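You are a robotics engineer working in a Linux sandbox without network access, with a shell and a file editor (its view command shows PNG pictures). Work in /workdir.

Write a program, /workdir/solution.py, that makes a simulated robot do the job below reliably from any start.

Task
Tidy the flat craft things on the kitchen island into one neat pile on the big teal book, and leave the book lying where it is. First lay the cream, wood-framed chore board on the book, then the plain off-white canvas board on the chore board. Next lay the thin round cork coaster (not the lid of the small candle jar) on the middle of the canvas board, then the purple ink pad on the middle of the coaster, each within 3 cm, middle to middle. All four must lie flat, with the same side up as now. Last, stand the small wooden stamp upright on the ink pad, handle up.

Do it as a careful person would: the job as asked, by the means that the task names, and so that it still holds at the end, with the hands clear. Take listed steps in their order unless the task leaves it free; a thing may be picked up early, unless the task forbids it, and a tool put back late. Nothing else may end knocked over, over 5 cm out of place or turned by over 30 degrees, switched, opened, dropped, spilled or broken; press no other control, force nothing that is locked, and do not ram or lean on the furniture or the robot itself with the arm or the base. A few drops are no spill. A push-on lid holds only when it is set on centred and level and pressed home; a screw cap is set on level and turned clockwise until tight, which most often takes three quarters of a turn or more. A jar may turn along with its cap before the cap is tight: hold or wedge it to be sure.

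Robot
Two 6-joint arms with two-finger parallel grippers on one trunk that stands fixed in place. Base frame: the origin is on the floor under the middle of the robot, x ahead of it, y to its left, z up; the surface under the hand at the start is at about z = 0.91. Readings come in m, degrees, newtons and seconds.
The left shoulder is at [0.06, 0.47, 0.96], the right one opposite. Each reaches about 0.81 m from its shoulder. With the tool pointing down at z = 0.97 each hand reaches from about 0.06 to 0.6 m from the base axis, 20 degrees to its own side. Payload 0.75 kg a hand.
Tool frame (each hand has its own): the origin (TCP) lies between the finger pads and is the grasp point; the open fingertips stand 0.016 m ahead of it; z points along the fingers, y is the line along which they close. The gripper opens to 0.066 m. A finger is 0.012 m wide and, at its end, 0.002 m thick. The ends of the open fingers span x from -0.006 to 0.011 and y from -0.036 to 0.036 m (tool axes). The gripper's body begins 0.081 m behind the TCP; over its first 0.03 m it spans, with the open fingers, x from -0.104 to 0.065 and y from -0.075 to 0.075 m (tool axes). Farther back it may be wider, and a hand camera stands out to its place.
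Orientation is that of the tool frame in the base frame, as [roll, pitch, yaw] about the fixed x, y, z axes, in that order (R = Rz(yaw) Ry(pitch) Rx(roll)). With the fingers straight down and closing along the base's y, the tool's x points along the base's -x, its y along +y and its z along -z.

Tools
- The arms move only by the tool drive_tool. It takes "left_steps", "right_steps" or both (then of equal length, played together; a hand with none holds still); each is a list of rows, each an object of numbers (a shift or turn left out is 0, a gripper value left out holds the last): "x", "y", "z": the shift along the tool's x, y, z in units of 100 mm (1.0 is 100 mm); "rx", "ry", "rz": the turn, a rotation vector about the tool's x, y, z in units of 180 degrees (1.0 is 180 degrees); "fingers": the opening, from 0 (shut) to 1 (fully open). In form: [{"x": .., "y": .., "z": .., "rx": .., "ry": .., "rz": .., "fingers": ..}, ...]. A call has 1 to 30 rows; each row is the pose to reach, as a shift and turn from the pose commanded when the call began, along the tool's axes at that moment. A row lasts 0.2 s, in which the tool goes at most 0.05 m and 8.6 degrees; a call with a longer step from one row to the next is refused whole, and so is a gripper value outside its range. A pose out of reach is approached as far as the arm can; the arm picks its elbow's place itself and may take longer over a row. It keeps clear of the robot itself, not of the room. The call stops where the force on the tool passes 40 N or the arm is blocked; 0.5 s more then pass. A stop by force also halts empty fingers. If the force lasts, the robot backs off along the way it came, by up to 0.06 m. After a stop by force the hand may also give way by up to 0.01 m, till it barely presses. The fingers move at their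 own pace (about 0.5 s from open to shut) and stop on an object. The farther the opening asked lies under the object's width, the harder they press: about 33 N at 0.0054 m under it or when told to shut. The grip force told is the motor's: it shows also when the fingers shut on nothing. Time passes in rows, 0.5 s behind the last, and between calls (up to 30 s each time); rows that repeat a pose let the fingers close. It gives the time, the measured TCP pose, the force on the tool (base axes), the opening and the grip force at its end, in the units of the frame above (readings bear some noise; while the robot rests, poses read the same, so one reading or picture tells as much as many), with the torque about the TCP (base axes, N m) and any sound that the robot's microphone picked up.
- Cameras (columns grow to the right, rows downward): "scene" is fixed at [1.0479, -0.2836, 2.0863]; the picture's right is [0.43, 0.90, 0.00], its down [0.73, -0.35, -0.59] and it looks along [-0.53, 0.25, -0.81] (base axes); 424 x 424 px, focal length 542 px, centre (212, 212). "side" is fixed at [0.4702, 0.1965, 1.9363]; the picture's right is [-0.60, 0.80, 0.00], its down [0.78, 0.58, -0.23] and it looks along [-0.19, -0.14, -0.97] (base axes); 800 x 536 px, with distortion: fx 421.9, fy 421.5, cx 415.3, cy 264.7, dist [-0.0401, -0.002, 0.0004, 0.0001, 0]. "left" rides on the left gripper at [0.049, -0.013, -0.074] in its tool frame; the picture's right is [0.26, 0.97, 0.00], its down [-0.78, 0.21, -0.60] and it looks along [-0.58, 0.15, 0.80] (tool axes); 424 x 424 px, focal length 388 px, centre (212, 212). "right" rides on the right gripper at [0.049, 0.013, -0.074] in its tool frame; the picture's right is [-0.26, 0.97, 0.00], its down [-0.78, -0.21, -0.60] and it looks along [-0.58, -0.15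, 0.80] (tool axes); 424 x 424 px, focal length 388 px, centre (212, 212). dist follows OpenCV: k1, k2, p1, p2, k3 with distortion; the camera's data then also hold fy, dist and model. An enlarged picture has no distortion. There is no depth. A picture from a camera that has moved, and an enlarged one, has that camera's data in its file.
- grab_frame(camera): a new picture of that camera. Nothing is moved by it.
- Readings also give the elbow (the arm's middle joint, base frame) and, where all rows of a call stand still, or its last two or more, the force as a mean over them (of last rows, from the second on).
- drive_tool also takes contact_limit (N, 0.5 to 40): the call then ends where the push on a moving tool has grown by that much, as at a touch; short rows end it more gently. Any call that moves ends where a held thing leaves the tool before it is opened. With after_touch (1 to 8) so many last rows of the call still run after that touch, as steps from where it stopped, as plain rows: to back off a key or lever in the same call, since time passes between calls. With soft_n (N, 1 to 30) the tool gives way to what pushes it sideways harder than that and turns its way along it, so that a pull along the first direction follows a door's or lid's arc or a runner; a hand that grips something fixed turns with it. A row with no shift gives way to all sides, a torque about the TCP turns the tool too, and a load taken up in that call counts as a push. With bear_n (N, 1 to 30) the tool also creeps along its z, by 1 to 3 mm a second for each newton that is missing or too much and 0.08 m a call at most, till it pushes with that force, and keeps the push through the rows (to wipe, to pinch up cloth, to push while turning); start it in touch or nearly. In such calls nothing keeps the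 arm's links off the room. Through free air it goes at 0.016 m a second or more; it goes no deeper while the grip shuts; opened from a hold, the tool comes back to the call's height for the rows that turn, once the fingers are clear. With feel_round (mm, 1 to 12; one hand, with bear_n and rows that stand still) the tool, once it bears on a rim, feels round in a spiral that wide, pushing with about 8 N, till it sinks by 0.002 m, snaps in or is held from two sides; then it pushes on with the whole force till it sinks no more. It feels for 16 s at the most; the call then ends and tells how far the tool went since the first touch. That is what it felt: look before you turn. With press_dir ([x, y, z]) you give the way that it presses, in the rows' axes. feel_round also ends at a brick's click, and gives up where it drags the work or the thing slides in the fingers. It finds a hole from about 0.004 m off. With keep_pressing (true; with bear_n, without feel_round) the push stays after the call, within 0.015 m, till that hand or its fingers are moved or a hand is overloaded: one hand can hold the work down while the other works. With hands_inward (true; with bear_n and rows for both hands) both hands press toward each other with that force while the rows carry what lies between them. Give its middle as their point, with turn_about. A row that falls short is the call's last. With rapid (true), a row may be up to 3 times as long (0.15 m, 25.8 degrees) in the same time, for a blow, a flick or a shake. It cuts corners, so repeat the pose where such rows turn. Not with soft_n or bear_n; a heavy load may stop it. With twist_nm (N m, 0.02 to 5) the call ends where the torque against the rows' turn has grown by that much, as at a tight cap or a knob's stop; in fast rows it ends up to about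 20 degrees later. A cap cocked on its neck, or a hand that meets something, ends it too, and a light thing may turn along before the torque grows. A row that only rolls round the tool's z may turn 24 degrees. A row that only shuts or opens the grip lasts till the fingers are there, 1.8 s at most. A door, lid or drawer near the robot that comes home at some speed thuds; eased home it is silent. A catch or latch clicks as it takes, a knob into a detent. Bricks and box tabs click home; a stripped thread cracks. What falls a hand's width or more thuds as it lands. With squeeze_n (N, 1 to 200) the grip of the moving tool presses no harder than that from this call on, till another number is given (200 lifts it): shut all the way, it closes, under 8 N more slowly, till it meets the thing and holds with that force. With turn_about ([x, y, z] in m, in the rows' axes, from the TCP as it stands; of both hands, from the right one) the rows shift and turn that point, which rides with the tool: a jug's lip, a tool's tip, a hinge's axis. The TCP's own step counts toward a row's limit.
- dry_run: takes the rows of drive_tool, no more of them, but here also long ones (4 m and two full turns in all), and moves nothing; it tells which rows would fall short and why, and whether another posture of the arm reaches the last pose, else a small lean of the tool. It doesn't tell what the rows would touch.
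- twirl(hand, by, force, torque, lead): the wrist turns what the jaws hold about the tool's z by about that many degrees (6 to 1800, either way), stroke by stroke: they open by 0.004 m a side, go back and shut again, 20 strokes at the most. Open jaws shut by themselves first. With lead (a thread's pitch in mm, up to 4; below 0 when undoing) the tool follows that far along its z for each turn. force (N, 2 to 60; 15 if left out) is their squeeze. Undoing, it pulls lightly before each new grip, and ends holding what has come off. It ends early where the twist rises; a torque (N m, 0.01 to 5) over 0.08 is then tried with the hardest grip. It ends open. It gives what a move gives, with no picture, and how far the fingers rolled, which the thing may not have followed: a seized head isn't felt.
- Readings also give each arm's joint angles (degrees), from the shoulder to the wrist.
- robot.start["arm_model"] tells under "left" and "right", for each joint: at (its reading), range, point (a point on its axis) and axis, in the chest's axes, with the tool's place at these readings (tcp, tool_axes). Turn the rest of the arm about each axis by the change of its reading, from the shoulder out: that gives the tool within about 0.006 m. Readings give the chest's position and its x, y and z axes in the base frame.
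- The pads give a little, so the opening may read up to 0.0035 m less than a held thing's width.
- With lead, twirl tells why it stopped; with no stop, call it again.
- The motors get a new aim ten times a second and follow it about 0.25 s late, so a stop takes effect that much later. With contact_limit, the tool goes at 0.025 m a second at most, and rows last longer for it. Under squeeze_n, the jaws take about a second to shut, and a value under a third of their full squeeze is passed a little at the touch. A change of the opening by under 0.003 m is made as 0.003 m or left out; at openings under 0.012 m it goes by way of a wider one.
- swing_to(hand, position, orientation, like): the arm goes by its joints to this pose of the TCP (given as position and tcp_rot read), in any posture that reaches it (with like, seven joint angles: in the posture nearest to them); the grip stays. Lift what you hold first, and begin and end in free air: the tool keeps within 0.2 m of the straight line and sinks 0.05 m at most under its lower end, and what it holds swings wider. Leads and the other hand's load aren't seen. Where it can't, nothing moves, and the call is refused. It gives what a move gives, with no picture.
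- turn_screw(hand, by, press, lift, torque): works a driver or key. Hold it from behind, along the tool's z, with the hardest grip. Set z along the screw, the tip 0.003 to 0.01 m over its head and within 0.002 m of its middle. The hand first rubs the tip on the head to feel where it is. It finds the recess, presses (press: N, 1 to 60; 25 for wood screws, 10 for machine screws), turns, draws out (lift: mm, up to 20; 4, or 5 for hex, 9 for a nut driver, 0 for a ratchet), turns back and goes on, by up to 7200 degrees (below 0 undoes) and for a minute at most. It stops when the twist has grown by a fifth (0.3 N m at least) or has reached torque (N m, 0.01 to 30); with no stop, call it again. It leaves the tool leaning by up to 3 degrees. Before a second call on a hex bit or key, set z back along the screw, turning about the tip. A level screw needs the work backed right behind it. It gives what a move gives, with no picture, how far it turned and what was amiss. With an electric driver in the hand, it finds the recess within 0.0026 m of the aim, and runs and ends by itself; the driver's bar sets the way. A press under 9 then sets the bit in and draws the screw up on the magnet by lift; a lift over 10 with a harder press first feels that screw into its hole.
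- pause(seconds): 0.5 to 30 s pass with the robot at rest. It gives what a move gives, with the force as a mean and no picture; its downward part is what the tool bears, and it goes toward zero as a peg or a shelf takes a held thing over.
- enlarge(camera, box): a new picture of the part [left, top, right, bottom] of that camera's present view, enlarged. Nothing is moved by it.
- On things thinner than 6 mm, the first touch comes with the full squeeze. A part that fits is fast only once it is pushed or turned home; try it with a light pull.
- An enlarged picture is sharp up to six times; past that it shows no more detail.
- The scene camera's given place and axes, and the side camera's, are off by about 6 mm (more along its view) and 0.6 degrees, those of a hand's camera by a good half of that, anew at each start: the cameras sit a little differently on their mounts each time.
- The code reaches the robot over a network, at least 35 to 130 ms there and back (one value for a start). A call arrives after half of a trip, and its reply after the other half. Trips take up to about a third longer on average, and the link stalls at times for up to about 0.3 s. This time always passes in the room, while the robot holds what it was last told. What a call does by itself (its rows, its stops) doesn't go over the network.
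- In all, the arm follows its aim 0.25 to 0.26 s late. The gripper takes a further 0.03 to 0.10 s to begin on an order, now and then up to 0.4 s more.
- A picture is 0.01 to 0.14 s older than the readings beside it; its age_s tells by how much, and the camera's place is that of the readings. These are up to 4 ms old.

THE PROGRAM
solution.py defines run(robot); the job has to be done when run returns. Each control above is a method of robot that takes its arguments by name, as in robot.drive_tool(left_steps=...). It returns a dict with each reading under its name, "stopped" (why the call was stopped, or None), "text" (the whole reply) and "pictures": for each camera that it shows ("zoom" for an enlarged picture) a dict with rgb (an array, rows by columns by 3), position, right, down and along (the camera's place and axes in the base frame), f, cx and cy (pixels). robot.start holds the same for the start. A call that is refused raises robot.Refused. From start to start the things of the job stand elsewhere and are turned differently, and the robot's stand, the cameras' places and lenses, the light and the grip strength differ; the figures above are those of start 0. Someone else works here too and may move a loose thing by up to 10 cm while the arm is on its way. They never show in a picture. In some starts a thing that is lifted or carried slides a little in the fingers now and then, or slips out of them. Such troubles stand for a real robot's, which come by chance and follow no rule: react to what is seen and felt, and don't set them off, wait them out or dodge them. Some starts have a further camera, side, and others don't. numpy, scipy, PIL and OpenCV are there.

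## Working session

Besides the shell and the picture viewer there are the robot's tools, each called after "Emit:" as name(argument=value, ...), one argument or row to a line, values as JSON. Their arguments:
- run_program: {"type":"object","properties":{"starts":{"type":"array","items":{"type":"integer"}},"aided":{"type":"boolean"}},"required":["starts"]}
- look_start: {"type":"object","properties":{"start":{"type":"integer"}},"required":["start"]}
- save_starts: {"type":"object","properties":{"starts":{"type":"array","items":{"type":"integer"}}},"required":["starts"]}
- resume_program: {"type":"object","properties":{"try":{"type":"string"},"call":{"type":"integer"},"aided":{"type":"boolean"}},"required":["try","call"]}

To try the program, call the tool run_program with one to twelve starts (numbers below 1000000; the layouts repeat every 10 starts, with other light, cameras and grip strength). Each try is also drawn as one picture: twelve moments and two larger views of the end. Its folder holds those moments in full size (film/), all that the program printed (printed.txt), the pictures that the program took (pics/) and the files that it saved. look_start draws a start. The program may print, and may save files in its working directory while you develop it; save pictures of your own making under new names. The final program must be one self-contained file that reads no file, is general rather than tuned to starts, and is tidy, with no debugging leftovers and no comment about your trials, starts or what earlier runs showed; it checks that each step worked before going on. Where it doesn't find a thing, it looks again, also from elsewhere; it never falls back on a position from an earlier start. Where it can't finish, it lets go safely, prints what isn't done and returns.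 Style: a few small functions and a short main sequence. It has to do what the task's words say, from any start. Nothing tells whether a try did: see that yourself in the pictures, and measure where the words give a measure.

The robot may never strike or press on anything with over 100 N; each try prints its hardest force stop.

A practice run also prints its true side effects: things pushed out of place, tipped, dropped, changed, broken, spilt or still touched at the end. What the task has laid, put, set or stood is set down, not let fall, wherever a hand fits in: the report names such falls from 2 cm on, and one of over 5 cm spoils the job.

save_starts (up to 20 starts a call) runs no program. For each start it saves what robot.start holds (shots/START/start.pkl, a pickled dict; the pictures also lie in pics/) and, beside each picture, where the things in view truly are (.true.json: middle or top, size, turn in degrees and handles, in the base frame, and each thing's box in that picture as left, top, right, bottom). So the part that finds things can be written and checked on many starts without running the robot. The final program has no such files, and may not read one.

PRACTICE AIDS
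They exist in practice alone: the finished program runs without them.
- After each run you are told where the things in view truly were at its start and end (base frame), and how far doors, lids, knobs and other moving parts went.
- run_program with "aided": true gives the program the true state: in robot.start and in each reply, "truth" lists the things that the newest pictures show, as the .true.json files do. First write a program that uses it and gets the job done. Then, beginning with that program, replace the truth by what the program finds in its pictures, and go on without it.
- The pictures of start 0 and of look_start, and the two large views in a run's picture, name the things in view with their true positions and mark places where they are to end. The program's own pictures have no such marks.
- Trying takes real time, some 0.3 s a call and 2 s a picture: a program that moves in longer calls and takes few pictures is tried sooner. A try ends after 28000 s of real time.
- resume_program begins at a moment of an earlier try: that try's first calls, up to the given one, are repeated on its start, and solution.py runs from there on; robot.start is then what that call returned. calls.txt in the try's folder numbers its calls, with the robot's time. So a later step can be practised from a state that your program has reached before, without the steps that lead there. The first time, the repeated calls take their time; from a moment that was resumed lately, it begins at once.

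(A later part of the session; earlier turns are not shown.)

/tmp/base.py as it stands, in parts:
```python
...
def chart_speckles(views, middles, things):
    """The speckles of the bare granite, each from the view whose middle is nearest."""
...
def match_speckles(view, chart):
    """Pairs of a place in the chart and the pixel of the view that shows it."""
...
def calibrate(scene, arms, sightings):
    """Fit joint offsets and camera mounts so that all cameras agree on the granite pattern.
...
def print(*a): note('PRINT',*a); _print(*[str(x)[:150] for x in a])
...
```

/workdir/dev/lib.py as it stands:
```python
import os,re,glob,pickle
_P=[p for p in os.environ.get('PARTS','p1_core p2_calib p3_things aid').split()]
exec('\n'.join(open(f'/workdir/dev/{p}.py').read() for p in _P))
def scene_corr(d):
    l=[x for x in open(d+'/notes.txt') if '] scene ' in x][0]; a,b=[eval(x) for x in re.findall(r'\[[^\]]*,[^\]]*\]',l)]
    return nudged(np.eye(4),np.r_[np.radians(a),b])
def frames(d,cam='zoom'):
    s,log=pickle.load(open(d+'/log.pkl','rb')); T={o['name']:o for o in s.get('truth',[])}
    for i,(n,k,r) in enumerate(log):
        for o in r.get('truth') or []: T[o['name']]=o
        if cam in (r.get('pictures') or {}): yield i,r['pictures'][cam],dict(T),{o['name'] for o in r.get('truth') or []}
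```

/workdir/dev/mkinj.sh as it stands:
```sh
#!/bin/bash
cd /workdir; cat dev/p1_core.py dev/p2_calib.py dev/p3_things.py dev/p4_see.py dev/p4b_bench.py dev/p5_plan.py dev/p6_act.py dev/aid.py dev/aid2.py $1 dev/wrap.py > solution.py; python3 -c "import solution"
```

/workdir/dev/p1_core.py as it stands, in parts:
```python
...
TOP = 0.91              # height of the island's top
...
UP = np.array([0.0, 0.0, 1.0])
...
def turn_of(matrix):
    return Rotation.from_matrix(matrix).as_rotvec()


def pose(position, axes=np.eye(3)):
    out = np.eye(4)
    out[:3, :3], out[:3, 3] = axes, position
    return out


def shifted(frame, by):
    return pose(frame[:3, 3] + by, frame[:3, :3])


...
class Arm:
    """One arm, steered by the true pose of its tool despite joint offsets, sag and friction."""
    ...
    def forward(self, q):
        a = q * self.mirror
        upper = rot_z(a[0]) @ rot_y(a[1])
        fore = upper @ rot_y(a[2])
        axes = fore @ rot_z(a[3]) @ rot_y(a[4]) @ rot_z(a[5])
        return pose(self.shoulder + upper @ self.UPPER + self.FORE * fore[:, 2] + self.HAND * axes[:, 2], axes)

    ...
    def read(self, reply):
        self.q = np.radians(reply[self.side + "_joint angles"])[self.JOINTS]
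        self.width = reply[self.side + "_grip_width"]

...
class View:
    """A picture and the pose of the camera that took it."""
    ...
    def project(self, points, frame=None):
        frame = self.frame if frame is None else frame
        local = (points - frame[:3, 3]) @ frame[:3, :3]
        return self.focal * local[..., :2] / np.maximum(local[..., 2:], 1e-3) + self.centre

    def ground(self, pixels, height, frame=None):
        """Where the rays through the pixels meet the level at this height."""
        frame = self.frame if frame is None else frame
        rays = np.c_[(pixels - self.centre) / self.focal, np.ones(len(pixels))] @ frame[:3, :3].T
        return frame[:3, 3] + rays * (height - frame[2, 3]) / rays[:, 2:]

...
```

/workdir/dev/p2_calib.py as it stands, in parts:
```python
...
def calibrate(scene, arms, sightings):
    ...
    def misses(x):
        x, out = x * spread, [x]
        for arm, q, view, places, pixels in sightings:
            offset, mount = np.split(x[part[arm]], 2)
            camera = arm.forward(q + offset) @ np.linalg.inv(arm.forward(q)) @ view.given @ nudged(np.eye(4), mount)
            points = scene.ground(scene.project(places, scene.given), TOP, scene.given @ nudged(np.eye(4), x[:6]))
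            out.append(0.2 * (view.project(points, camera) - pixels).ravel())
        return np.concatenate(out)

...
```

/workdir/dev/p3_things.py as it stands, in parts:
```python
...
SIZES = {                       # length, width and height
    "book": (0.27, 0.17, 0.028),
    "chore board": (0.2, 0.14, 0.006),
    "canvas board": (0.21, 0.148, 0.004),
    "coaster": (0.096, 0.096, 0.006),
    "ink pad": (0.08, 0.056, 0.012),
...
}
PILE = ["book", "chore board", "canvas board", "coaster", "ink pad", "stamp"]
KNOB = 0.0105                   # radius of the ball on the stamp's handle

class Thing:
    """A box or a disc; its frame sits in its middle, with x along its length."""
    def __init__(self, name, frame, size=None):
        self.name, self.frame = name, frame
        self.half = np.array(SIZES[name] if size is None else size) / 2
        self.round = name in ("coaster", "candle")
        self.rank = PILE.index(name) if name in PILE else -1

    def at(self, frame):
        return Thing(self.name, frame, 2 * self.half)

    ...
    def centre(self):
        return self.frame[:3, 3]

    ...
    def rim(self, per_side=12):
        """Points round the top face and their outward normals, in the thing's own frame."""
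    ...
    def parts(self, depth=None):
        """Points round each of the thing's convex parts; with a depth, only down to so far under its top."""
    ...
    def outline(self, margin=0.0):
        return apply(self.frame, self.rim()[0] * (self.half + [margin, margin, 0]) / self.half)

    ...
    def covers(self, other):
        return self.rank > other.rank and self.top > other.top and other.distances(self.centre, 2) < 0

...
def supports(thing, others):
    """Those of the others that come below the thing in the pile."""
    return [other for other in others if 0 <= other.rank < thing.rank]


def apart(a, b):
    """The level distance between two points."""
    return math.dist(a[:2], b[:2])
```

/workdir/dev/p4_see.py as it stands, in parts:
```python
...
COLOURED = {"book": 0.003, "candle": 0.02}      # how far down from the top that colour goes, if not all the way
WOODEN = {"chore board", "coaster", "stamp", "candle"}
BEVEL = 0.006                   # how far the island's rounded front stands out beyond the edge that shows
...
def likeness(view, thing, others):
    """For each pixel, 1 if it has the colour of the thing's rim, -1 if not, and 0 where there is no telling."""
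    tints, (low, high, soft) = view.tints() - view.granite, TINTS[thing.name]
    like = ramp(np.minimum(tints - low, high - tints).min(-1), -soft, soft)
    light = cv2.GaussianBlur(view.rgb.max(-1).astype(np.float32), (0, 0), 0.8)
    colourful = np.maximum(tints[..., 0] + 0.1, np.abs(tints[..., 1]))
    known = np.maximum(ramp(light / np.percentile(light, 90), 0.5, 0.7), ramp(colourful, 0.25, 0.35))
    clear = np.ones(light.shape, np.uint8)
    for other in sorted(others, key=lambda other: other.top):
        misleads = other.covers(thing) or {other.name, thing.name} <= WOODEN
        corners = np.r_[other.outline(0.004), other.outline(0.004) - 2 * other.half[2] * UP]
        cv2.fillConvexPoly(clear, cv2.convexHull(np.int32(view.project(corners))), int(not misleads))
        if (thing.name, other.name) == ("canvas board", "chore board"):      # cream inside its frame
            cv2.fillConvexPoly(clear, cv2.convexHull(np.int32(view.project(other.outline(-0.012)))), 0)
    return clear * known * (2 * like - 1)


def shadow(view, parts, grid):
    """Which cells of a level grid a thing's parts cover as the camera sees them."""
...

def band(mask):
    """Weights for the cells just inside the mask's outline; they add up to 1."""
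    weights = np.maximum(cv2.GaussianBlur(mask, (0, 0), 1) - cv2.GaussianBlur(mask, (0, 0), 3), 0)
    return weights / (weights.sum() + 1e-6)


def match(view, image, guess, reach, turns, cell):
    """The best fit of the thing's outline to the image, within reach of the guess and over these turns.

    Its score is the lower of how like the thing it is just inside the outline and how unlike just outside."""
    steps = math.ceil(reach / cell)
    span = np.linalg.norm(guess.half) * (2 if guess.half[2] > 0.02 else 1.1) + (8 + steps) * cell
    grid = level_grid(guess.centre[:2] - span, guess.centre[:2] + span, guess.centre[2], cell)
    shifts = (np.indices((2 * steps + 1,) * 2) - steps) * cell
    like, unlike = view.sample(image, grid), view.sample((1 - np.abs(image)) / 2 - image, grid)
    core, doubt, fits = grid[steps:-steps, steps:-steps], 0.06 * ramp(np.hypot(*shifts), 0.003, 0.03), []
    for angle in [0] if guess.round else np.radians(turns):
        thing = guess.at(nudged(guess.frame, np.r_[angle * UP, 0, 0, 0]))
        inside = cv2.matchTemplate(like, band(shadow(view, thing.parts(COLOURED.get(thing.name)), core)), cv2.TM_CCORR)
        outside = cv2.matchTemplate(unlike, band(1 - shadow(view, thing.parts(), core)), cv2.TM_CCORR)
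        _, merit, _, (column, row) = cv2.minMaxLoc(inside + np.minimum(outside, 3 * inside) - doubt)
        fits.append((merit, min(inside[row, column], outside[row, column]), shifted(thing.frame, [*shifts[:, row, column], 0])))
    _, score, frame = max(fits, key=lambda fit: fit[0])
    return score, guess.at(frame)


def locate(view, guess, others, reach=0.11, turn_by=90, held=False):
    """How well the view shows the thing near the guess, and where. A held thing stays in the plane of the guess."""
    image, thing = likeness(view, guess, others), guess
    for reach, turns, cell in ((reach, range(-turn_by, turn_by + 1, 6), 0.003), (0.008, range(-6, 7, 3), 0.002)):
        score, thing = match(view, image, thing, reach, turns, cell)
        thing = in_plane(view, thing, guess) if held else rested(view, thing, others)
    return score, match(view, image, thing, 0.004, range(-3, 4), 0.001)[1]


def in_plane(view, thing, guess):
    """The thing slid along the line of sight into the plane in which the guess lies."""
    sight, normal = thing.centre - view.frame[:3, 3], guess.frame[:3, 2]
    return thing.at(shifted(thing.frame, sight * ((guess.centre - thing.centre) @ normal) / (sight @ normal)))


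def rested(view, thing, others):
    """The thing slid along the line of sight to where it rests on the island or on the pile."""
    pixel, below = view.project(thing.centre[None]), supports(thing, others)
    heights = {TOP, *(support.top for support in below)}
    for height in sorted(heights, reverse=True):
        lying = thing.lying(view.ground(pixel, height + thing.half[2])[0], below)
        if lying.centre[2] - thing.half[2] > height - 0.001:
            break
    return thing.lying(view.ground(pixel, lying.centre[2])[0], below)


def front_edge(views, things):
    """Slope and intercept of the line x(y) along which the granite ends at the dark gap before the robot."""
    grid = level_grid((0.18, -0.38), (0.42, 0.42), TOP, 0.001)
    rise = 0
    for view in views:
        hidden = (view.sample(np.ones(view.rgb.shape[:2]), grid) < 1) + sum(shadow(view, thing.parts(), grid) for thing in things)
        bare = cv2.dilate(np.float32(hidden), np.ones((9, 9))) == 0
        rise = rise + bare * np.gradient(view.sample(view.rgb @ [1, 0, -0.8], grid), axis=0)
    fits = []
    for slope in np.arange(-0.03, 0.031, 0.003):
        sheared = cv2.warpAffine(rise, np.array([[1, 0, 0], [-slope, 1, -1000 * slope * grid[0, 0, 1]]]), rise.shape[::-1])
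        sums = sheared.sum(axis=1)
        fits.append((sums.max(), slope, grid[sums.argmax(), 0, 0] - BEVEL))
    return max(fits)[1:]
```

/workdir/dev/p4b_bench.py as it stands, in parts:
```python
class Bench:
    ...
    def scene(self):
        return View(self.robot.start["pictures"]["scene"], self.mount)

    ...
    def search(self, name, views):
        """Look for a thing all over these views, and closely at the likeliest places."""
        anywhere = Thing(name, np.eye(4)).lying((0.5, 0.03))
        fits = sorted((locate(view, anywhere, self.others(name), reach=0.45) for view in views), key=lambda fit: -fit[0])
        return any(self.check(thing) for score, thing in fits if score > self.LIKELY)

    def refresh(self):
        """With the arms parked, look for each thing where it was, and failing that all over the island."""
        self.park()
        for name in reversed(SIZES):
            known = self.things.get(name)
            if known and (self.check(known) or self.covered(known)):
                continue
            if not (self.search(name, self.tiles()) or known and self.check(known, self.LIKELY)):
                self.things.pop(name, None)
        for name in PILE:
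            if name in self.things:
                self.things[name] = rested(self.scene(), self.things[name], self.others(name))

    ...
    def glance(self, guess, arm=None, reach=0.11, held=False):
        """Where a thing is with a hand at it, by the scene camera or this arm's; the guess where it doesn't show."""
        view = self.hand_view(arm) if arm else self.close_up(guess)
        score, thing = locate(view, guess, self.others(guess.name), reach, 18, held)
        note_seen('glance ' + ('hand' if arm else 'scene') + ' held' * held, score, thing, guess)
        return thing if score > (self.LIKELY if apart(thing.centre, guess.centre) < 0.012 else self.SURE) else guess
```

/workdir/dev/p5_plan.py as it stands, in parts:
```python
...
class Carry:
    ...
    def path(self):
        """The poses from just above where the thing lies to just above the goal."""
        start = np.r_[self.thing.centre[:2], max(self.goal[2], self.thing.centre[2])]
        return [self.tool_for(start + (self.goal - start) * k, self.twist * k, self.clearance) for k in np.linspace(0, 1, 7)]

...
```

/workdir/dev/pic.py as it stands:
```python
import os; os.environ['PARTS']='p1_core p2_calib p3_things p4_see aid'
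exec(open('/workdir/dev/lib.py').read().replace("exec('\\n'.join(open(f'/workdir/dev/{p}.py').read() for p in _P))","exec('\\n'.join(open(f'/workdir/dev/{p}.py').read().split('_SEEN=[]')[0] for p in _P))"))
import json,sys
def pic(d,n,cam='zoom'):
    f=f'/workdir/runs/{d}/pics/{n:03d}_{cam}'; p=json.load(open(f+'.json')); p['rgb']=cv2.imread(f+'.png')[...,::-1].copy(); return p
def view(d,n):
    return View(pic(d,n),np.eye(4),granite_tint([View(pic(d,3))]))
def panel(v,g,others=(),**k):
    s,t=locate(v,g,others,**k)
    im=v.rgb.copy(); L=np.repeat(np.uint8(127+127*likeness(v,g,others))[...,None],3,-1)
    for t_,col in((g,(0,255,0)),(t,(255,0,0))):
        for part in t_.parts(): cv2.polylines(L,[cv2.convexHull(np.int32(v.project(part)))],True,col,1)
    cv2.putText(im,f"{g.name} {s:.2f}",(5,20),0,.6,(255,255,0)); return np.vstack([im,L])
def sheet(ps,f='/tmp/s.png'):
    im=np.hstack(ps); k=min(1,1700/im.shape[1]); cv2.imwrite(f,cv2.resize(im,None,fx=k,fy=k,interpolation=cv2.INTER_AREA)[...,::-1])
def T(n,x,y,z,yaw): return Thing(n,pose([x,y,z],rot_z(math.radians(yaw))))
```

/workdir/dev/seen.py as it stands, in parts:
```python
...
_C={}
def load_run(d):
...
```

```bash
cd /workdir; cat > dev/t_cal2.py <<'E'
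exec(open('/workdir/dev/pic.py').read())
np.set_printoptions(precision=1,suppress=True,linewidth=200)
TILES=np.array([(0.45, 0.22, TOP), (0.45, -0.2, TOP), (0.68, 0.15, TOP)])
def load(d,ref=None):
    """tiles, things, arms, [(arm,q,view)] of a run; ref gives the arm model where the run has no log"""
    s,log=pickle.load(open(f'/workdir/runs/{ref or d}/log.pkl','rb')); S=pickle.load(open(f'/workdir/runs/{ref or d}/seen.pkl','rb'))
    class Rb: start=s
    arms={k:Arm(Rb,k) for k in('left','right')}; stops=[]; zooms=[]
    for n,k,r in log[:45]:
        if n=='pause':
            for a in arms.values(): a.read(r)
        if n=='grab_frame': a=arms[k['camera']]; stops.append((a,a.q,View(r['pictures'][a.side])))
        if n=='enlarge': zooms.append(View(r['pictures']['zoom']))
    things={}
    for i,tag,score,name,frame,_,_ in S['seen']:
        if i<20 and score>.2: things[name]=Thing(name,frame)
    if ref:
        zooms=[View(pic(d,n)) for n in (3,4,5,6)]; new=[]
        fs=sorted(glob.glob(f'/workdir/runs/{d}/pics/0[1-4]*_[lr]*.json'))[:8]
        for (a,q,v),f in zip(stops,fs):
            w=View(pic(d,int(os.path.basename(f)[:3]),a.side)); M=np.linalg.inv(a.forward(q))@v.given
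            def e(p): D=np.linalg.inv(w.given)@a.forward(p)@M; return np.r_[D[:3,3],turn_of(D[:3,:3])]
            new.append((a,least_squares(e,q).x,w))
        stops=new
    return zooms[1:4],list(things.values()),list(arms.values()),stops,s
def resid(scene,mount,sg):
    out=[]
    for arm,q,view,places,pixels in sg:
        cam=arm.forward(q+arm.offset)@np.linalg.inv(arm.forward(q))@view.given@arm.mount
        pts=scene.ground(scene.project(places,scene.given),TOP,scene.given@mount)
        out.append(np.sqrt(((view.project(pts,cam)-pixels)**2).sum(1).mean()))
    return np.array(out)
def test(d,ref=None):
    tiles,things,arms,stops,s=load(d,ref)
    chart=chart_speckles(tiles,TILES,things)
    sg=[(a,q,v,*p) for a,q,v in stops if (p:=match_speckles(v,chart))]
    m=calibrate(tiles[0],arms,sg)
    print(d,[len(x[3]) for x in sg],'rms',resid(tiles[0],m,sg),'rot',np.degrees(turn_of(m[:3,:3])).round(2).tolist(),'mm',m[:3,3]*1000,'dz %.1f'%(1000*((tiles[0].given@m)[2,3]-tiles[0].given[2,3])))
    return tiles,sg,m,arms
if __name__=='__main__':
    test('019_start59'); test('018_start59','019_start59')
    for d in sorted(glob.glob('/workdir/runs/01[46]_*')): test(os.path.basename(d))
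E
python3 dev/t_cal2.py
```

```text
019_start59 [80, 33, 80, 74, 80, 57, 80, 80] rms [1.1 1.4 0.9 1.  0.9 0.9 0.9 0.8] rot [0.13, 0.68, 0.34] mm [-8.9 -2.8  1.9] dz 1.3
018_start59 [80, 25, 80, 79, 80, 55, 80, 80] rms [ 4.3 17.1  2.6  1.5  1.5  2.5  1.8  1.4] rot [-1.21, 0.89, 0.24] mm [-14.7 -17.1   7.6] dz 9.5
014_start21 [80, 80, 80, 80, 80, 71, 80, 80] rms [0.5 0.5 0.4 0.5 0.7 0.7 0.6 0.7] rot [0.17, 0.14, -0.08] mm [ 1.1 -3.9  4.7] dz -1.3
014_start23 [80, 59, 80, 80, 80, 80, 42] rms [0.5 0.5 0.6 0.4 0.5 0.4 0.5] rot [-0.03, 0.06, 0.14] mm [0.5 0.  1. ] dz -0.7
014_start25 [80, 25, 80, 80, 80, 80, 80, 80] rms [0.6 2.4 0.7 0.6 0.5 0.5 0.4 0.3] rot [-0.26, -0.6, -0.56] mm [-2.9  0.1 -1.5] dz 1.0
014_start26 [80, 69, 80, 80, 80, 50, 80, 80] rms [0.4 0.5 0.4 0.5 0.5 0.7 0.5 0.6] rot [0.5, 0.1, 0.06] mm [-0.2 -4.7  1.4] dz 1.7
014_start27 [80, 22, 80, 80, 80, 54, 80, 80] rms [0.6 0.8 0.6 0.6 0.5 0.6 0.6 0.5] rot [-0.09, -0.01, -0.58] mm [-1.8 -0.1  2.4] dz -1.7
014_start29 [80, 80, 80, 80, 80, 80, 80, 80] rms [0.7 0.9 0.7 0.6 0.7 0.7 0.6 0.7] rot [0.33, -0.06, 0.38] mm [-8.3 -2.6 11. ] dz -6.9
014_start30 [80, 47, 80, 80, 80, 71, 80, 80] rms [0.6 2.7 0.5 0.6 0.6 0.8 0.7 0.6] rot [0.34, 0.42, 0.22] mm [ 6.4 -1.2  8.9] dz -5.2
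014_start32 [80, 80, 80, 80, 80, 80, 80, 80] rms [0.5 0.4 0.5 0.4 0.7 0.6 0.6 0.6] rot [0.3, -0.09, 0.09] mm [-2.7 -1.4 -2.5] dz 2.8
014_start34 [80, 80, 80, 80, 80, 80, 80, 80] rms [0.4 0.6 0.5 0.5 0.6 0.6 0.5 0.5] rot [0.54, -0.08, -0.11] mm [ 4.9 -0.3 -9.4] dz 7.4
014_start38 [80, 80, 80, 80, 80, 80, 80, 80] rms [0.7 0.6 0.5 0.6 0.7 0.7 0.6 0.5] rot [-0.16, -0.46, -0.27] mm [-0.4  0.5 -7. ] dz 4.3
016_start31 [80, 80, 80, 80, 80, 58, 80, 80] rms [0.7 0.6 0.4 0.6 0.6 0.4 0.5 0.4] rot [-0.28, 0.08, 0.09] mm [ 0.3 -0.2 -2.6] dz 2.1
016_start33 [80, 53, 80, 80, 80, 80, 21] rms [0.4 0.6 0.4 0.4 0.5 0.5 0.6] rot [0.16, 0.02, -0.37] mm [ 1.5 -1.6  1. ] dz 0.2
016_start35 [80, 60, 80, 80, 80, 80, 80, 80] rms [0.5 0.5 0.6 0.6 0.5 0.5 0.5 0.4] rot [0.54, -0.13, -0.3] mm [-1.4 -1.3  1.2] dz 0.3
016_start36 [80, 80, 80, 80, 80, 60, 80, 80] rms [0.5 0.4 0.4 0.4 0.5 0.6 0.4 0.4] rot [0.13, -0.22, -0.3] mm [-2.6  1.4 13.9] dz -8.8
016_start37 [80, 40, 80, 80, 80, 37, 80, 80] rms [0.5 0.7 0.7 0.6 0.6 0.6 0.5 0.5] rot [-0.48, 0.26, -0.08] mm [ 2.3  1.4 -4.7] dz 1.3
016_start39 [80, 80, 80, 80, 80, 80, 80, 80] rms [0.8 1.1 0.6 0.5 0.6 0.8 0.6 0.7] rot [0.11, 0.22, 0.78] mm [-8.5 -0.2  1. ] dz -0.6
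016_start40 [80, 40, 80, 80, 80, 80, 80, 80] rms [0.7 0.7 0.7 0.6 0.6 0.7 0.6 0.5] rot [-0.05, 0.01, 0.14] mm [  2.  -10.    8.9] dz 4.2
016_start41 [80, 30, 80, 80, 80, 48, 80, 80] rms [0.7 2.  0.6 0.6 0.7 0.6 0.7 0.5] rot [0.42, -0.2, 0.12] mm [-2.9 -6.2 -6.3] dz 8.8
016_start42 [80, 80, 80, 80, 80, 80, 80, 80] rms [0.6 0.6 0.5 0.5 0.5 0.7 0.5 0.5] rot [0.32, -0.59, 0.3] mm [-4.1 -1.4 -6.4] dz 5.9
016_start44 [80, 73, 80, 80, 80, 80, 80, 80] rms [0.6 0.6 0.6 0.6 0.6 0.6 0.6 0.4] rot [-0.07, -0.39, -0.46] mm [ 1.2  0.4 -4.3] dz 2.0
016_start48 [80, 76, 80, 80, 80, 80, 80, 80] rms [0.5 0.5 0.5 0.4 0.6 0.9 0.6 0.6] rot [-0.08, 0.24, -0.58] mm [1.6 0.5 0.9] dz -1.0
016_start49 [80, 80, 80, 80, 80, 54, 80, 80] rms [0.7 0.6 0.6 0.5 0.6 0.5 0.4 0.4] rot [0.15, 0.16, 0.3] mm [-1.6  0.2 -2.8] dz 2.2
```

```bash
cd /workdir; python3 dev/t_re.py runs/014_* runs/019_* > /tmp/re_before.txt 2>&1 &
cd /workdir; mkdir -p dev/old/v1; cp dev/p*.py dev/old/v1/; sleep 20
python3 - <<'E'
import re
p='/workdir/dev/p2_calib.py'; s=open(p).read()
s=s.replace("            out.append(0.2 * (view.project(points, camera) - pixels).ravel())\n",
"            out.append(0.4 * np.arcsinh(0.5 * (view.project(points, camera) - pixels)).ravel())     # false pairs count little\n")
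open(p,'w').write(s)
E
python3 dev/t_cal2.py; wait; cat /tmp/re_before.txt
```

```text
019_start59 [80, 33, 80, 74, 80, 57, 80, 80] rms [1.2 2.  0.9 1.  0.9 0.9 0.9 0.8] rot [0.14, 0.58, 0.33] mm [-7.7 -2.9  1.8] dz 1.4
018_start59 [80, 25, 80, 79, 80, 55, 80, 80] rms [ 1.3 30.6  0.9  1.   1.   0.9  0.8  0.8] rot [0.17, 0.54, 0.34] mm [-6.9 -3.   1.8] dz 1.4
014_start21 [80, 80, 80, 80, 80, 71, 80, 80] rms [0.5 0.5 0.4 0.5 0.7 0.7 0.6 0.7] rot [0.17, 0.14, -0.08] mm [ 1.1 -3.8  4.7] dz -1.3
014_start23 [80, 59, 80, 80, 80, 80, 42] rms [0.5 0.5 0.6 0.4 0.5 0.4 0.5] rot [-0.03, 0.06, 0.14] mm [ 0.5 -0.   1. ] dz -0.6
014_start25 [80, 25, 80, 80, 80, 80, 80, 80] rms [0.6 2.5 0.7 0.6 0.5 0.5 0.4 0.3] rot [-0.26, -0.6, -0.55] mm [-3.   0.1 -1.5] dz 0.9
014_start26 [80, 69, 80, 80, 80, 50, 80, 80] rms [0.4 0.5 0.4 0.5 0.5 0.7 0.5 0.6] rot [0.5, 0.1, 0.06] mm [-0.1 -4.6  1.4] dz 1.7
014_start27 [80, 22, 80, 80, 80, 54, 80, 80] rms [0.6 0.8 0.6 0.6 0.5 0.6 0.6 0.5] rot [-0.09, -0.02, -0.57] mm [-1.7 -0.1  2.4] dz -1.7
014_start29 [80, 80, 80, 80, 80, 80, 80, 80] rms [0.7 1.  0.7 0.6 0.7 0.7 0.6 0.7] rot [0.33, -0.06, 0.38] mm [-8.  -2.6 10.8] dz -6.8
014_start30 [80, 47, 80, 80, 80, 71, 80, 80] rms [0.5 3.1 0.6 0.6 0.6 0.8 0.6 0.6] rot [0.42, 0.51, 0.19] mm [ 6.5 -1.   6.2] dz -3.5
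014_start32 [80, 80, 80, 80, 80, 80, 80, 80] rms [0.5 0.4 0.5 0.4 0.7 0.6 0.6 0.6] rot [0.3, -0.09, 0.08] mm [-2.6 -1.4 -2.5] dz 2.8
014_start34 [80, 80, 80, 80, 80, 80, 80, 80] rms [0.4 0.6 0.6 0.5 0.6 0.6 0.5 0.5] rot [0.53, -0.08, -0.11] mm [ 4.8 -0.4 -9.3] dz 7.4
014_start38 [80, 80, 80, 80, 80, 80, 80, 80] rms [0.7 0.6 0.5 0.6 0.7 0.7 0.6 0.5] rot [-0.16, -0.46, -0.27] mm [-0.6  0.5 -6.9] dz 4.2
016_start31 [80, 80, 80, 80, 80, 58, 80, 80] rms [0.7 0.6 0.4 0.6 0.6 0.4 0.5 0.4] rot [-0.27, 0.08, 0.09] mm [ 0.3 -0.1 -2.6] dz 2.0
016_start33 [80, 53, 80, 80, 80, 80, 21] rms [0.4 0.6 0.4 0.4 0.5 0.5 0.6] rot [0.16, 0.03, -0.37] mm [ 1.4 -1.6  1. ] dz 0.1
016_start35 [80, 60, 80, 80, 80, 80, 80, 80] rms [0.5 0.5 0.7 0.6 0.5 0.5 0.5 0.4] rot [0.53, -0.13, -0.3] mm [-1.4 -1.4  1.2] dz 0.4
016_start36 [80, 80, 80, 80, 80, 60, 80, 80] rms [0.5 0.4 0.4 0.4 0.5 0.6 0.5 0.4] rot [0.13, -0.23, -0.29] mm [-2.6  1.4 13.7] dz -8.7
016_start37 [80, 40, 80, 80, 80, 37, 80, 80] rms [0.5 0.7 0.7 0.6 0.6 0.6 0.5 0.5] rot [-0.48, 0.26, -0.08] mm [ 2.2  1.4 -4.6] dz 1.2
016_start39 [80, 80, 80, 80, 80, 80, 80, 80] rms [0.9 1.2 0.6 0.6 0.6 0.8 0.6 0.8] rot [0.1, 0.19, 0.76] mm [-8.  -0.2  1.1] dz -0.8
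016_start40 [80, 40, 80, 80, 80, 80, 80, 80] rms [0.7 0.7 0.8 0.6 0.6 0.7 0.6 0.6] rot [-0.03, 0.02, 0.14] mm [ 1.9 -9.8  8.8] dz 4.1
016_start41 [80, 30, 80, 80, 80, 48, 80, 80] rms [0.7 2.1 0.6 0.6 0.7 0.6 0.7 0.5] rot [0.45, -0.21, 0.11] mm [-2.6 -5.7 -6.2] dz 8.4
016_start42 [80, 80, 80, 80, 80, 80, 80, 80] rms [0.6 0.6 0.5 0.5 0.5 0.7 0.5 0.5] rot [0.32, -0.59, 0.3] mm [-4.1 -1.4 -6.4] dz 5.9
016_start44 [80, 73, 80, 80, 80, 80, 80, 80] rms [0.6 0.6 0.6 0.6 0.6 0.6 0.6 0.4] rot [-0.07, -0.38, -0.46] mm [ 1.   0.4 -4.2] dz 1.9
016_start48 [80, 76, 80, 80, 80, 80, 80, 80] rms [0.5 0.5 0.5 0.4 0.6 0.9 0.6 0.6] rot [-0.08, 0.24, -0.57] mm [1.7 0.5 0.9] dz -1.0
016_start49 [80, 80, 80, 80, 80, 54, 80, 80] rms [0.7 0.6 0.6 0.5 0.6 0.5 0.4 0.4] rot [0.14, 0.15, 0.3] mm [-1.5  0.1 -2.9] dz 2.3
('book', 'check', False)                         23 score [53. 63. 71.] false 0 mean [-0.8  1.   0.  -1.1] sd [3.3 2.1 0.  0.5] []
('book', 'check', True)                          104 score [36. 44. 62.] false 0 mean [-0.7  0.1  0.  -1.1] sd [3.9 3.7 0.  0.6] [('38', 109, 0.58, [12.0, 4.0, 0.0, -1.0]), ('38', 208, 0.44, [12.0, 5.0, 0.0, -1.0])]
('book', 'glance scene', True)                   11 score [42. 50. 56.] false 0 mean [ 0.4  0.7  0.  -0.7] sd [3.6 3.1 0.  1. ] [('38', 85, 0.54, [12.0, 5.0, 0.0, -2.0])]
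('candle', 'check', False)                       116 score [31. 32. 50.] false 0 mean [1.  1.7 0.  0. ] sd [4.5 3.9 0.  0. ] []
('canvas board', 'check', False)                 88 score [30. 31. 68.] false 20 mean [-1.1 -0.7  0.  -0. ] sd [3.4 2.3 0.  0.6] []
('canvas board', 'check', True)                  28 score [38. 40. 62.] false 0 mean [ 0.5 -1.1  0.  -0.1] sd [2.7 3.  0.  0.8] []
('canvas board', 'glance scene', False)          75 score [26. 42. 58.] false 0 mean [-1.3 -0.6  0.  -0. ] sd [3.5 2.6 0.  0.7] []
('canvas board', 'glance scene', True)           9 score [40. 40. 53.] false 0 mean [-1.6 -0.1  0.   0.1] sd [3.1 2.8 0.  1. ] []
('canvas board', 'glance scene held', False)     8 score [43. 54. 61.] false 0 mean [-0.6 -0.3  0.6  0. ] sd [2.  2.9 1.8 0.7] []
('chore board', 'check', False)                  80 score [26. 27. 56.] false 0 mean [-2.1 -1.   0.  -0. ] sd [3.1 2.3 0.  0.7] []
('chore board', 'check', True)                   55 score [0. 0. 0.] false 0 mean [-1.8 -1.6  0.   0. ] sd [4.8 3.3 0.  1.8] []
('chore board', 'glance scene', False)           150 score [28. 34. 54.] false 0 mean [-2.  -0.7  0.  -0.3] sd [2.6 2.7 0.  0.6] []
('chore board', 'glance scene', True)            9 score [21. 22. 30.] false 0 mean [-2.8 -1.3  0.  -0.1] sd [2.6 2.4 0.  0.7] []
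('chore board', 'glance scene held', False)      10 score [27. 39. 60.] false 0 mean [-1.4  0.6  0.7 -0.1] sd [3.  1.9 1.8 0.7] []
('coaster', 'check', False)                      98 score [55. 57. 72.] false 0 mean [-1.   0.  -0.1  0. ] sd [4.2 2.5 0.5 0. ] []
('coaster', 'check', True)                       18 score [25. 26. 30.] false 0 mean [-1.7  0.1  0.   0. ] sd [2.7 2.3 0.  0. ] []
('coaster', 'glance scene', False)               45 score [23. 42. 70.] false 0 mean [-1.3  0.  -0.1  0. ] sd [4.4 2.1 0.4 0. ] []
('coaster', 'glance scene', True)                9 score [37. 38. 40.] false 0 mean [-1.9  0.1  0.   0. ] sd [2.7 2.5 0.  0. ] []
('coaster', 'glance scene held', False)          9 score [61. 63. 68.] false 0 mean [-0.4  0.1 -0.2  0. ] sd [2.6 2.8 1.3 0. ] []
('ink pad', 'check', False)                      107 score [52. 70. 79.] false 0 mean [-0.2 -1.   0.  -0.2] sd [2.8 3.5 0.  0.7] []
('ink pad', 'check', True)                       9 score [36. 39. 47.] false 0 mean [-2.2 -1.2  0.   0.1] sd [2.8 2.7 0.  1. ] []
('ink pad', 'glance scene', False)               19 score [45. 60. 72.] false 0 mean [-0.6 -0.8  0.  -0.1] sd [3.2 3.8 0.  1.2] []
('ink pad', 'glance scene', True)                9 score [46. 47. 48.] false 0 mean [-2.2 -1.   0.   0.1] sd [2.4 2.3 0.  0.7] []
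('ink pad', 'glance scene held', False)          9 score [44. 46. 55.] false 0 mean [-0.4  0.1  0.8 -0.4] sd [3.4 2.1 1.6 1.1] []
('stamp', 'check', False)                        116 score [29. 70. 76.] false 1 mean [-0.4 -0.1  0.   1.7] sd [2.5 3.2 0.  3.4] [('27', 369, 0.29, [-13.0, 4.0, 0.0, 10.0])]
('stamp', 'glance scene', False)                 18 score [62. 68. 73.] false 0 mean [-0.2  0.2  0.   1.6] sd [2.6 3.4 0.  2.7] []
('stamp', 'glance scene held', False)            8 score [19. 33. 44.] false 0 mean [-1.5 -1.9 -0.3  2. ] sd [3.6 3.2 1.9 5.7] [('23', 346, 0.19, [-12.0, -3.0, -4.0, 4.0])]
```

```bash
cd /workdir; python3 - <<'E'
p='/workdir/dev/p4_see.py'; s=open(p).read()
s=s.replace('''WOODEN = {''','''FRAME = 0.009                   # the width of the chore board's frame, inside which it is cream
WOODEN = {''')
s=s.replace('''def band(mask):''','''def coloured(view, thing, grid):
    """Which cells of a level grid show the colour of the thing's rim."""
    mask = shadow(view, thing.parts(COLOURED.get(thing.name)), grid)
    return mask - shadow(view, [thing.outline(-FRAME)], grid) if thing.name == "chore board" else mask


def band(mask):''')
s=s.replace("band(shadow(view, thing.parts(COLOURED.get(thing.name)), core))","band(coloured(view, thing, core))")
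s=s.replace('''== ("canvas board", "chore board"):      # cream inside its frame
            cv2.fillConvexPoly(clear, cv2.convexHull(np.int32(view.project(other.outline(-0.012)))), 0)''','''== ("canvas board", "chore board"):
            cv2.fillConvexPoly(clear, cv2.convexHull(np.int32(view.project(other.outline(-FRAME - 0.003)))), 0)''')
open(p,'w').write(s)
E
cat > /tmp/t1.py <<'E'
exec(open('/workdir/dev/pic.py').read())
S=pickle.load(open('/workdir/runs/019_start59/seen.pkl','rb'))
for FRAME in (.008,.009,.01,.012):
  out=[]
  for dz in (.03,.015,0,-.015,-.025):
    v=View(pic('018_start59',144),S['mount'],S['granite']['scene'])
    px=v.project(np.array([[.412,.033,.941]]))
    v.frame=shifted(v.frame,dz*UP); c=v.ground(px,.941)[0]
    others=[T('book',c[0],c[1],.924,-1)]
    g=T('chore board',c[0],c[1],.941,0); im=likeness(v,g,others)
    s,t=match(v,im,g,.11,range(-90,91,6),.003)
    out+=[dz,round(float(s),2),round(float(locate(v,g,others)[0]),2),'|']
  print(FRAME,*out)
E
python3 /tmp/t1.py
```

```text
0.008 0.03 0.46 0.33 | 0.015 0.59 0.68 | 0 0.42 0.66 | -0.015 0.08 0.32 | -0.025 -0.04 0.04 |
0.009 0.03 0.28 0.27 | 0.015 0.46 0.58 | 0 0.45 0.63 | -0.015 0.18 0.32 | -0.025 0.03 0.07 |
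0.01 0.03 0.21 0.21 | 0.015 0.41 0.44 | 0 0.41 0.56 | -0.015 0.2 0.36 | -0.025 0.01 0.16 |
0.012 0.03 0.04 0.09 | 0.015 0.24 0.27 | 0 0.31 0.36 | -0.015 0.2 0.28 | -0.025 0.09 0.17 |
```

```bash
cd /workdir; python3 - <<'E'
def sub(p,a,b):
    s=open(p).read(); assert s.count(a)==1,(p,a,s.count(a)); open(p,'w').write(s.replace(a,b))
p='dev/p3_things.py'
sub(p,'''PILE = ["book", "chore board", "canvas board", "coaster", "ink pad", "stamp"]\n''','''PILE = [name for name in SIZES if name != "candle"]\n''')
sub(p,"self.rank = PILE.index(name) if name in PILE else -1","self.rank = list(SIZES).index(name) if name in SIZES else -1")
sub(p,"return [other for other in others if 0 <= other.rank < thing.rank]","return [other for other in others if other.rank < thing.rank]")
p='dev/p4_see.py'
sub(p,"key=lambda other: other.top):\n        misleads = other.covers(thing) or","key=lambda other: other.rank):\n        misleads = other.rank > thing.rank or")
s=open(p).read()
a=s.index("def locate("); b=s.index("def front_edge(")
s=s[:a]+'''def locate(view, guess, others, reach=0.11, turn_by=90, held=False):
    """How well the view shows the thing near the guess, and where. A held thing stays in the plane of the guess."""
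    image, places = likeness(view, guess, others), partial(in_plane, view, guess) if held else partial(rests, view, others)
    rough = match(view, image, guess, reach, range(-turn_by, turn_by + 1, 6), 0.003)[1]
    score, thing = max((match(view, image, each, 0.012, range(-6, 7, 3), 0.002) for each in places(rough)), key=lambda fit: fit[0])
    return score, match(view, image, nearest(places(thing), thing), 0.004, range(-3, 4), 0.001)[1]


def is_gone(view, thing, others):
    """Whether the view shows other colours than the thing's where its rim should be."""
    return match(view, np.minimum(likeness(view, thing, others), 0), thing, 0.004, [0], 0.002)[0] < -0.05


def in_plane(view, guess, thing):
    """The one place on the line of sight to the thing that is in the plane in which the guess lies."""
    sight, normal = thing.centre - view.frame[:3, 3], guess.frame[:3, 2]
    return [thing.at(shifted(thing.frame, sight * ((guess.centre - thing.centre) @ normal) / (sight @ normal)))]


def rests(view, others, thing):
    """The places on the line of sight to the thing where it can rest: on the island, on the pile or leaning on it."""
    pixel, below, places = view.project(thing.centre[None]), supports(thing, others), {}
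    for height in np.linspace(TOP, max([TOP, *(support.top for support in below)]), 3) + thing.half[2]:
        for _ in range(2):
            lying = thing.lying(view.ground(pixel, height)[0], below)
            height = lying.centre[2]
        places[round(height, 3)] = lying
    return list(places.values())


def nearest(places, thing):
    return min(places, key=lambda place: math.dist(place.centre, thing.centre))


'''+s[b:]
open(p,'w').write(s)
p='dev/p4b_bench.py'
sub(p,'''        anywhere = Thing(name, np.eye(4)).lying((0.5, 0.03))
        fits = sorted((locate(view, anywhere, self.others(name), reach=0.45) for view in views), key=lambda fit: -fit[0])
''','''        guesses = [Thing(name, pose([0.5, 0.03, TOP + SIZES[name][2] / 2 + lift])) for lift in (0, SIZES["book"][2])]
        fits = sorted((locate(view, guess, self.others(name), reach=0.45) for view in views for guess in guesses),
                      key=lambda fit: -fit[0])
''')
sub(p,'''            if name in self.things:
                self.things[name] = rested(self.scene(), self.things[name], self.others(name))''','''            if thing := self.things.get(name):
                self.things[name] = nearest(rests(self.scene(), self.others(name), thing), thing)''')
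sub(p,'''        score, thing = locate(view, guess, self.others(guess.name), reach, 18, held)
''','''        others = self.others(guess.name)
        score, thing = locate(view, guess, others, reach, 18, held)
''')
sub(p,'''        return thing if score > (self.LIKELY if apart(thing.centre, guess.centre) < 0.012 else self.SURE) else guess
''','''        if apart(thing.centre, guess.centre) < 0.012:
            return thing if score > self.LIKELY else guess
        return thing if score > self.SURE and is_gone(view, guess, others) else guess
''')
E
grep -n "supports(\|\.rank\|rested" dev/p*.py | cut -c1-170
cat > dev/t_gone.py <<'E'
# contradiction of the guess in logged glances, against how far the guess truly was off
exec(open('/workdir/dev/seen.py').read().split("if __name__")[0])
R=[]
for d in sys.argv[1:]:
    for c in load_run(d).values():
        if not c['guess'] or 'hand' in c['tag']: continue
        g=c['guess']; v=c['view']; n=g.name
        k=match(v,np.minimum(likeness(v,g,c['others']),0),g,.004,[0],.002)[0]
        R.append((apart(c['thing'].centre,g.centre)*1000,k,c['score'],n,c['tag'],d[-11:],c['i']))
    _C.clear()
for n in SIZES:
    K=[r[1] for r in R if r[3]==n and r[0]<6]
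    if K: print(n,len(K),'contradiction where it had not moved',np.percentile(K,[0,5,50]).round(3))
for r in sorted(R):
    if r[0]>=11: print('%.0f mm  %.2f  score %.2f'%r[:3],*r[3:])
E
python3 dev/t_gone.py runs/014_* runs/016_* runs/019_*
```

```text
dev/p3_things.py:24:        self.rank = list(SIZES).index(name) if name in SIZES else -1
dev/p3_things.py:91:        return self.rank > other.rank and self.top > other.top and other.distances(self.centre, 2) < 0
dev/p3_things.py:108:def supports(thing, others):
dev/p3_things.py:110:    return [other for other in others if other.rank < thing.rank]
dev/p4_see.py:38:    for other in sorted(others, key=lambda other: other.rank):
dev/p4_see.py:39:        misleads = other.rank > thing.rank or {other.name, thing.name} <= WOODEN
dev/p4_see.py:109:    pixel, below, places = view.project(thing.centre[None]), supports(thing, others), {}
dev/p5_plan.py:239:    book, base = bench.things["book"], bench.things[PILE[board.rank - 1]]
dev/p5_plan.py:278:    below, obstacles = supports(thing, bench.others(thing.name)), bench.obstacles(thing.name)
dev/p6_act.py:100:    still_there(bench, bench.things[PILE[carry.thing.rank - 1]], 0.02)
book 16 contradiction where it had not moved [-0.102 -0.08  -0.021]
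chore board 282 contradiction where it had not moved [-0.393 -0.195 -0.069]
canvas board 190 contradiction where it had not moved [-0.252 -0.137 -0.038]
coaster 142 contradiction where it had not moved [-0.193 -0.142 -0.037]
ink pad 88 contradiction where it had not moved [-0.158 -0.138 -0.063]
stamp 49 contradiction where it had not moved [-0.182 -0.166 -0.056]
11 mm  -0.04  score 0.53 book glance scene 016_start35 89
11 mm  -0.14  score 0.49 chore board glance scene 014_start23 59
12 mm  -0.12  score 0.54 canvas board glance scene 016_start41 151
12 mm  -0.10  score 0.48 canvas board glance scene 016_start41 153
12 mm  -0.24  score 0.64 coaster glance scene held 014_start38 267
13 mm  -0.00  score 0.59 book glance scene 014_start27 92
15 mm  -0.31  score 0.54 coaster glance scene held 016_start35 242
15 mm  -0.26  score 0.46 chore board glance scene 014_start34 60
15 mm  -0.29  score 0.50 chore board glance scene 016_start41 59
16 mm  -0.20  score 0.68 canvas board glance scene 016_start31 132
16 mm  -0.33  score 0.25 chore board glance scene 016_start41 132
18 mm  -0.37  score 0.19 stamp glance scene held 014_start23 346
18 mm  -0.36  score 0.19 chore board glance scene 016_start33 300
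20 mm  -0.40  score 0.28 chore board glance scene 016_start37 116
20 mm  -0.13  score 0.48 chore board glance scene 014_start38 60
21 mm  -0.45  score 0.27 chore board glance scene 016_start33 235
22 mm  -0.19  score 0.60 chore board glance scene 016_start48 62
23 mm  -0.37  score 0.16 chore board glance scene 016_start33 256
23 mm  -0.44  score 0.28 chore board glance scene 016_start33 279
32 mm  -0.38  score 0.23 chore board glance scene 016_start33 216
36 mm  -0.01  score 0.11 coaster glance scene 016_start49 220
36 mm  -0.40  score 0.24 chore board glance scene 016_start33 196
46 mm  -0.54  score 0.26 chore board glance scene 016_start33 176
46 mm  -0.55  score 0.26 chore board glance scene 016_start33 155
48 mm  -0.57  score 0.32 chore board glance scene 014_start25 116
54 mm  -0.59  score 0.48 chore board glance scene 016_start41 113
58 mm  -0.20  score 0.62 canvas board glance scene 014_start34 135
60 mm  -0.57  score 0.24 chore board glance scene 016_start33 136
64 mm  -0.68  score 0.72 ink pad glance scene 014_start30 278
84 mm  -0.86  score 0.50 chore board glance scene 014_start32 251
85 mm  -0.87  score 0.50 chore board glance scene 014_start32 270
87 mm  -0.86  score 0.52 chore board glance scene 014_start32 289
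90 mm  -0.87  score 0.55 chore board glance scene 014_start32 174
92 mm  -0.88  score 0.53 chore board glance scene 014_start32 213
92 mm  -0.88  score 0.53 chore board glance scene 014_start32 232
92 mm  -0.86  score 0.53 chore board glance scene 014_start32 193
95 mm  -0.62  score 0.34 chore board glance scene 014_start21 153
95 mm  -0.65  score 0.32 chore board glance scene 014_start21 115
95 mm  -0.64  score 0.33 chore board glance scene 014_start21 134
95 mm  -0.75  score 0.31 chore board glance scene 014_start21 172
95 mm  -0.74  score 0.28 chore board glance scene 014_start21 211
95 mm  -0.71  score 0.38 chore board glance scene 014_start21 192
99 mm  -0.87  score 0.56 chore board glance scene 014_start32 116
103 mm  -0.87  score 0.57 chore board glance scene 014_start32 155
104 mm  -0.87  score 0.58 chore board glance scene 014_start32 136
```

```bash
cd /workdir; python3 - <<'E'
def sub(p,a,b):
    s=open(p).read(); assert s.count(a)==1,(p,a,s.count(a)); open(p,'w').write(s.replace(a,b))
sub('dev/p4_see.py','''def is_gone(view, thing, others):
    """Whether the view shows other colours than the thing's where its rim should be."""
    return match(view, np.minimum(likeness(view, thing, others), 0), thing, 0.004, [0], 0.002)[0] < -0.05
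''','''def clash(view, thing, others):
    """The share of the thing's rim at which the view shows another colour."""
    return -match(view, np.minimum(likeness(view, thing, others), 0), thing, 0.004, [0], 0.002)[0]
''')
sub('dev/p4b_bench.py',"score > self.SURE and is_gone(view, guess, others) else guess","score > self.SURE and clash(view, guess, others) > clash(view, thing, others) + 0.04 else guess")
sub('dev/t_gone.py',"k=match(v,np.minimum(likeness(v,g,c['others']),0),g,.004,[0],.002)[0]","""if apart(c['thing'].centre,g.centre)<.011: continue
        k=clash(v,g,c['others'])-clash(v,c['thing'],c['others'])""")
E
python3 dev/t_gone.py runs/014_* runs/016_* runs/019_* | head -32; python3 - <<'E'
exec(open('/workdir/dev/pic.py').read())
b=T('book',.415,.13,.924,1); c=T('chore board',.415,.127,.941,0)
v=view('018_start56',168); g=locate(v,T('canvas board',.372,-.069,.912,1),[b,c])[1]
for n in (173,186,200,213,216):
    v=view('018_start56',n); s,t=locate(v,g,[b,c],turn_by=18); print(n,round(float(s),2),(1000*(t.centre-g.centre)).round(),clash(v,g,[b,c]),clash(v,t,[b,c]))
E
```

```text
11 mm  -0.00  score 0.53 book glance scene 016_start35 89
11 mm  0.13  score 0.49 chore board glance scene 014_start23 59
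12 mm  0.08  score 0.48 canvas board glance scene 016_start41 153
12 mm  0.10  score 0.54 canvas board glance scene 016_start41 151
12 mm  0.15  score 0.64 coaster glance scene held 014_start38 267
13 mm  -0.00  score 0.59 book glance scene 014_start27 92
15 mm  0.18  score 0.54 coaster glance scene held 016_start35 242
15 mm  0.24  score 0.46 chore board glance scene 014_start34 60
15 mm  0.26  score 0.50 chore board glance scene 016_start41 59
16 mm  0.15  score 0.68 canvas board glance scene 016_start31 132
16 mm  0.08  score 0.25 chore board glance scene 016_start41 132
18 mm  0.19  score 0.19 stamp glance scene held 014_start23 346
18 mm  0.24  score 0.19 chore board glance scene 016_start33 300
20 mm  0.22  score 0.28 chore board glance scene 016_start37 116
20 mm  0.12  score 0.48 chore board glance scene 014_start38 60
21 mm  0.28  score 0.27 chore board glance scene 016_start33 235
22 mm  0.16  score 0.60 chore board glance scene 016_start48 62
23 mm  0.23  score 0.16 chore board glance scene 016_start33 256
23 mm  0.31  score 0.28 chore board glance scene 016_start33 279
32 mm  0.19  score 0.23 chore board glance scene 016_start33 216
36 mm  -0.01  score 0.11 coaster glance scene 016_start49 220
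36 mm  0.21  score 0.24 chore board glance scene 016_start33 196
46 mm  0.41  score 0.26 chore board glance scene 016_start33 176
46 mm  0.41  score 0.26 chore board glance scene 016_start33 155
48 mm  0.43  score 0.32 chore board glance scene 014_start25 116
54 mm  0.48  score 0.48 chore board glance scene 016_start41 113
58 mm  0.14  score 0.62 canvas board glance scene 014_start34 135
60 mm  0.41  score 0.24 chore board glance scene 016_start33 136
64 mm  0.59  score 0.72 ink pad glance scene 014_start30 278
84 mm  0.80  score 0.50 chore board glance scene 014_start32 251
85 mm  0.80  score 0.50 chore board glance scene 014_start32 270
87 mm  0.78  score 0.52 chore board glance scene 014_start32 289
173 0.26 [  1. -41.   0.] 0.02045871 0.046238184
186 0.27 [  1. -43.   0.] 0.019617818 0.04603426
200 0.29 [ -0. -41.   0.] 0.022966158 0.051214334
213 0.57 [-0.  0.  0.] 0.026244778 0.026244778
216 0.6 [-0.  0.  0.] 0.035752203 0.035752203
```

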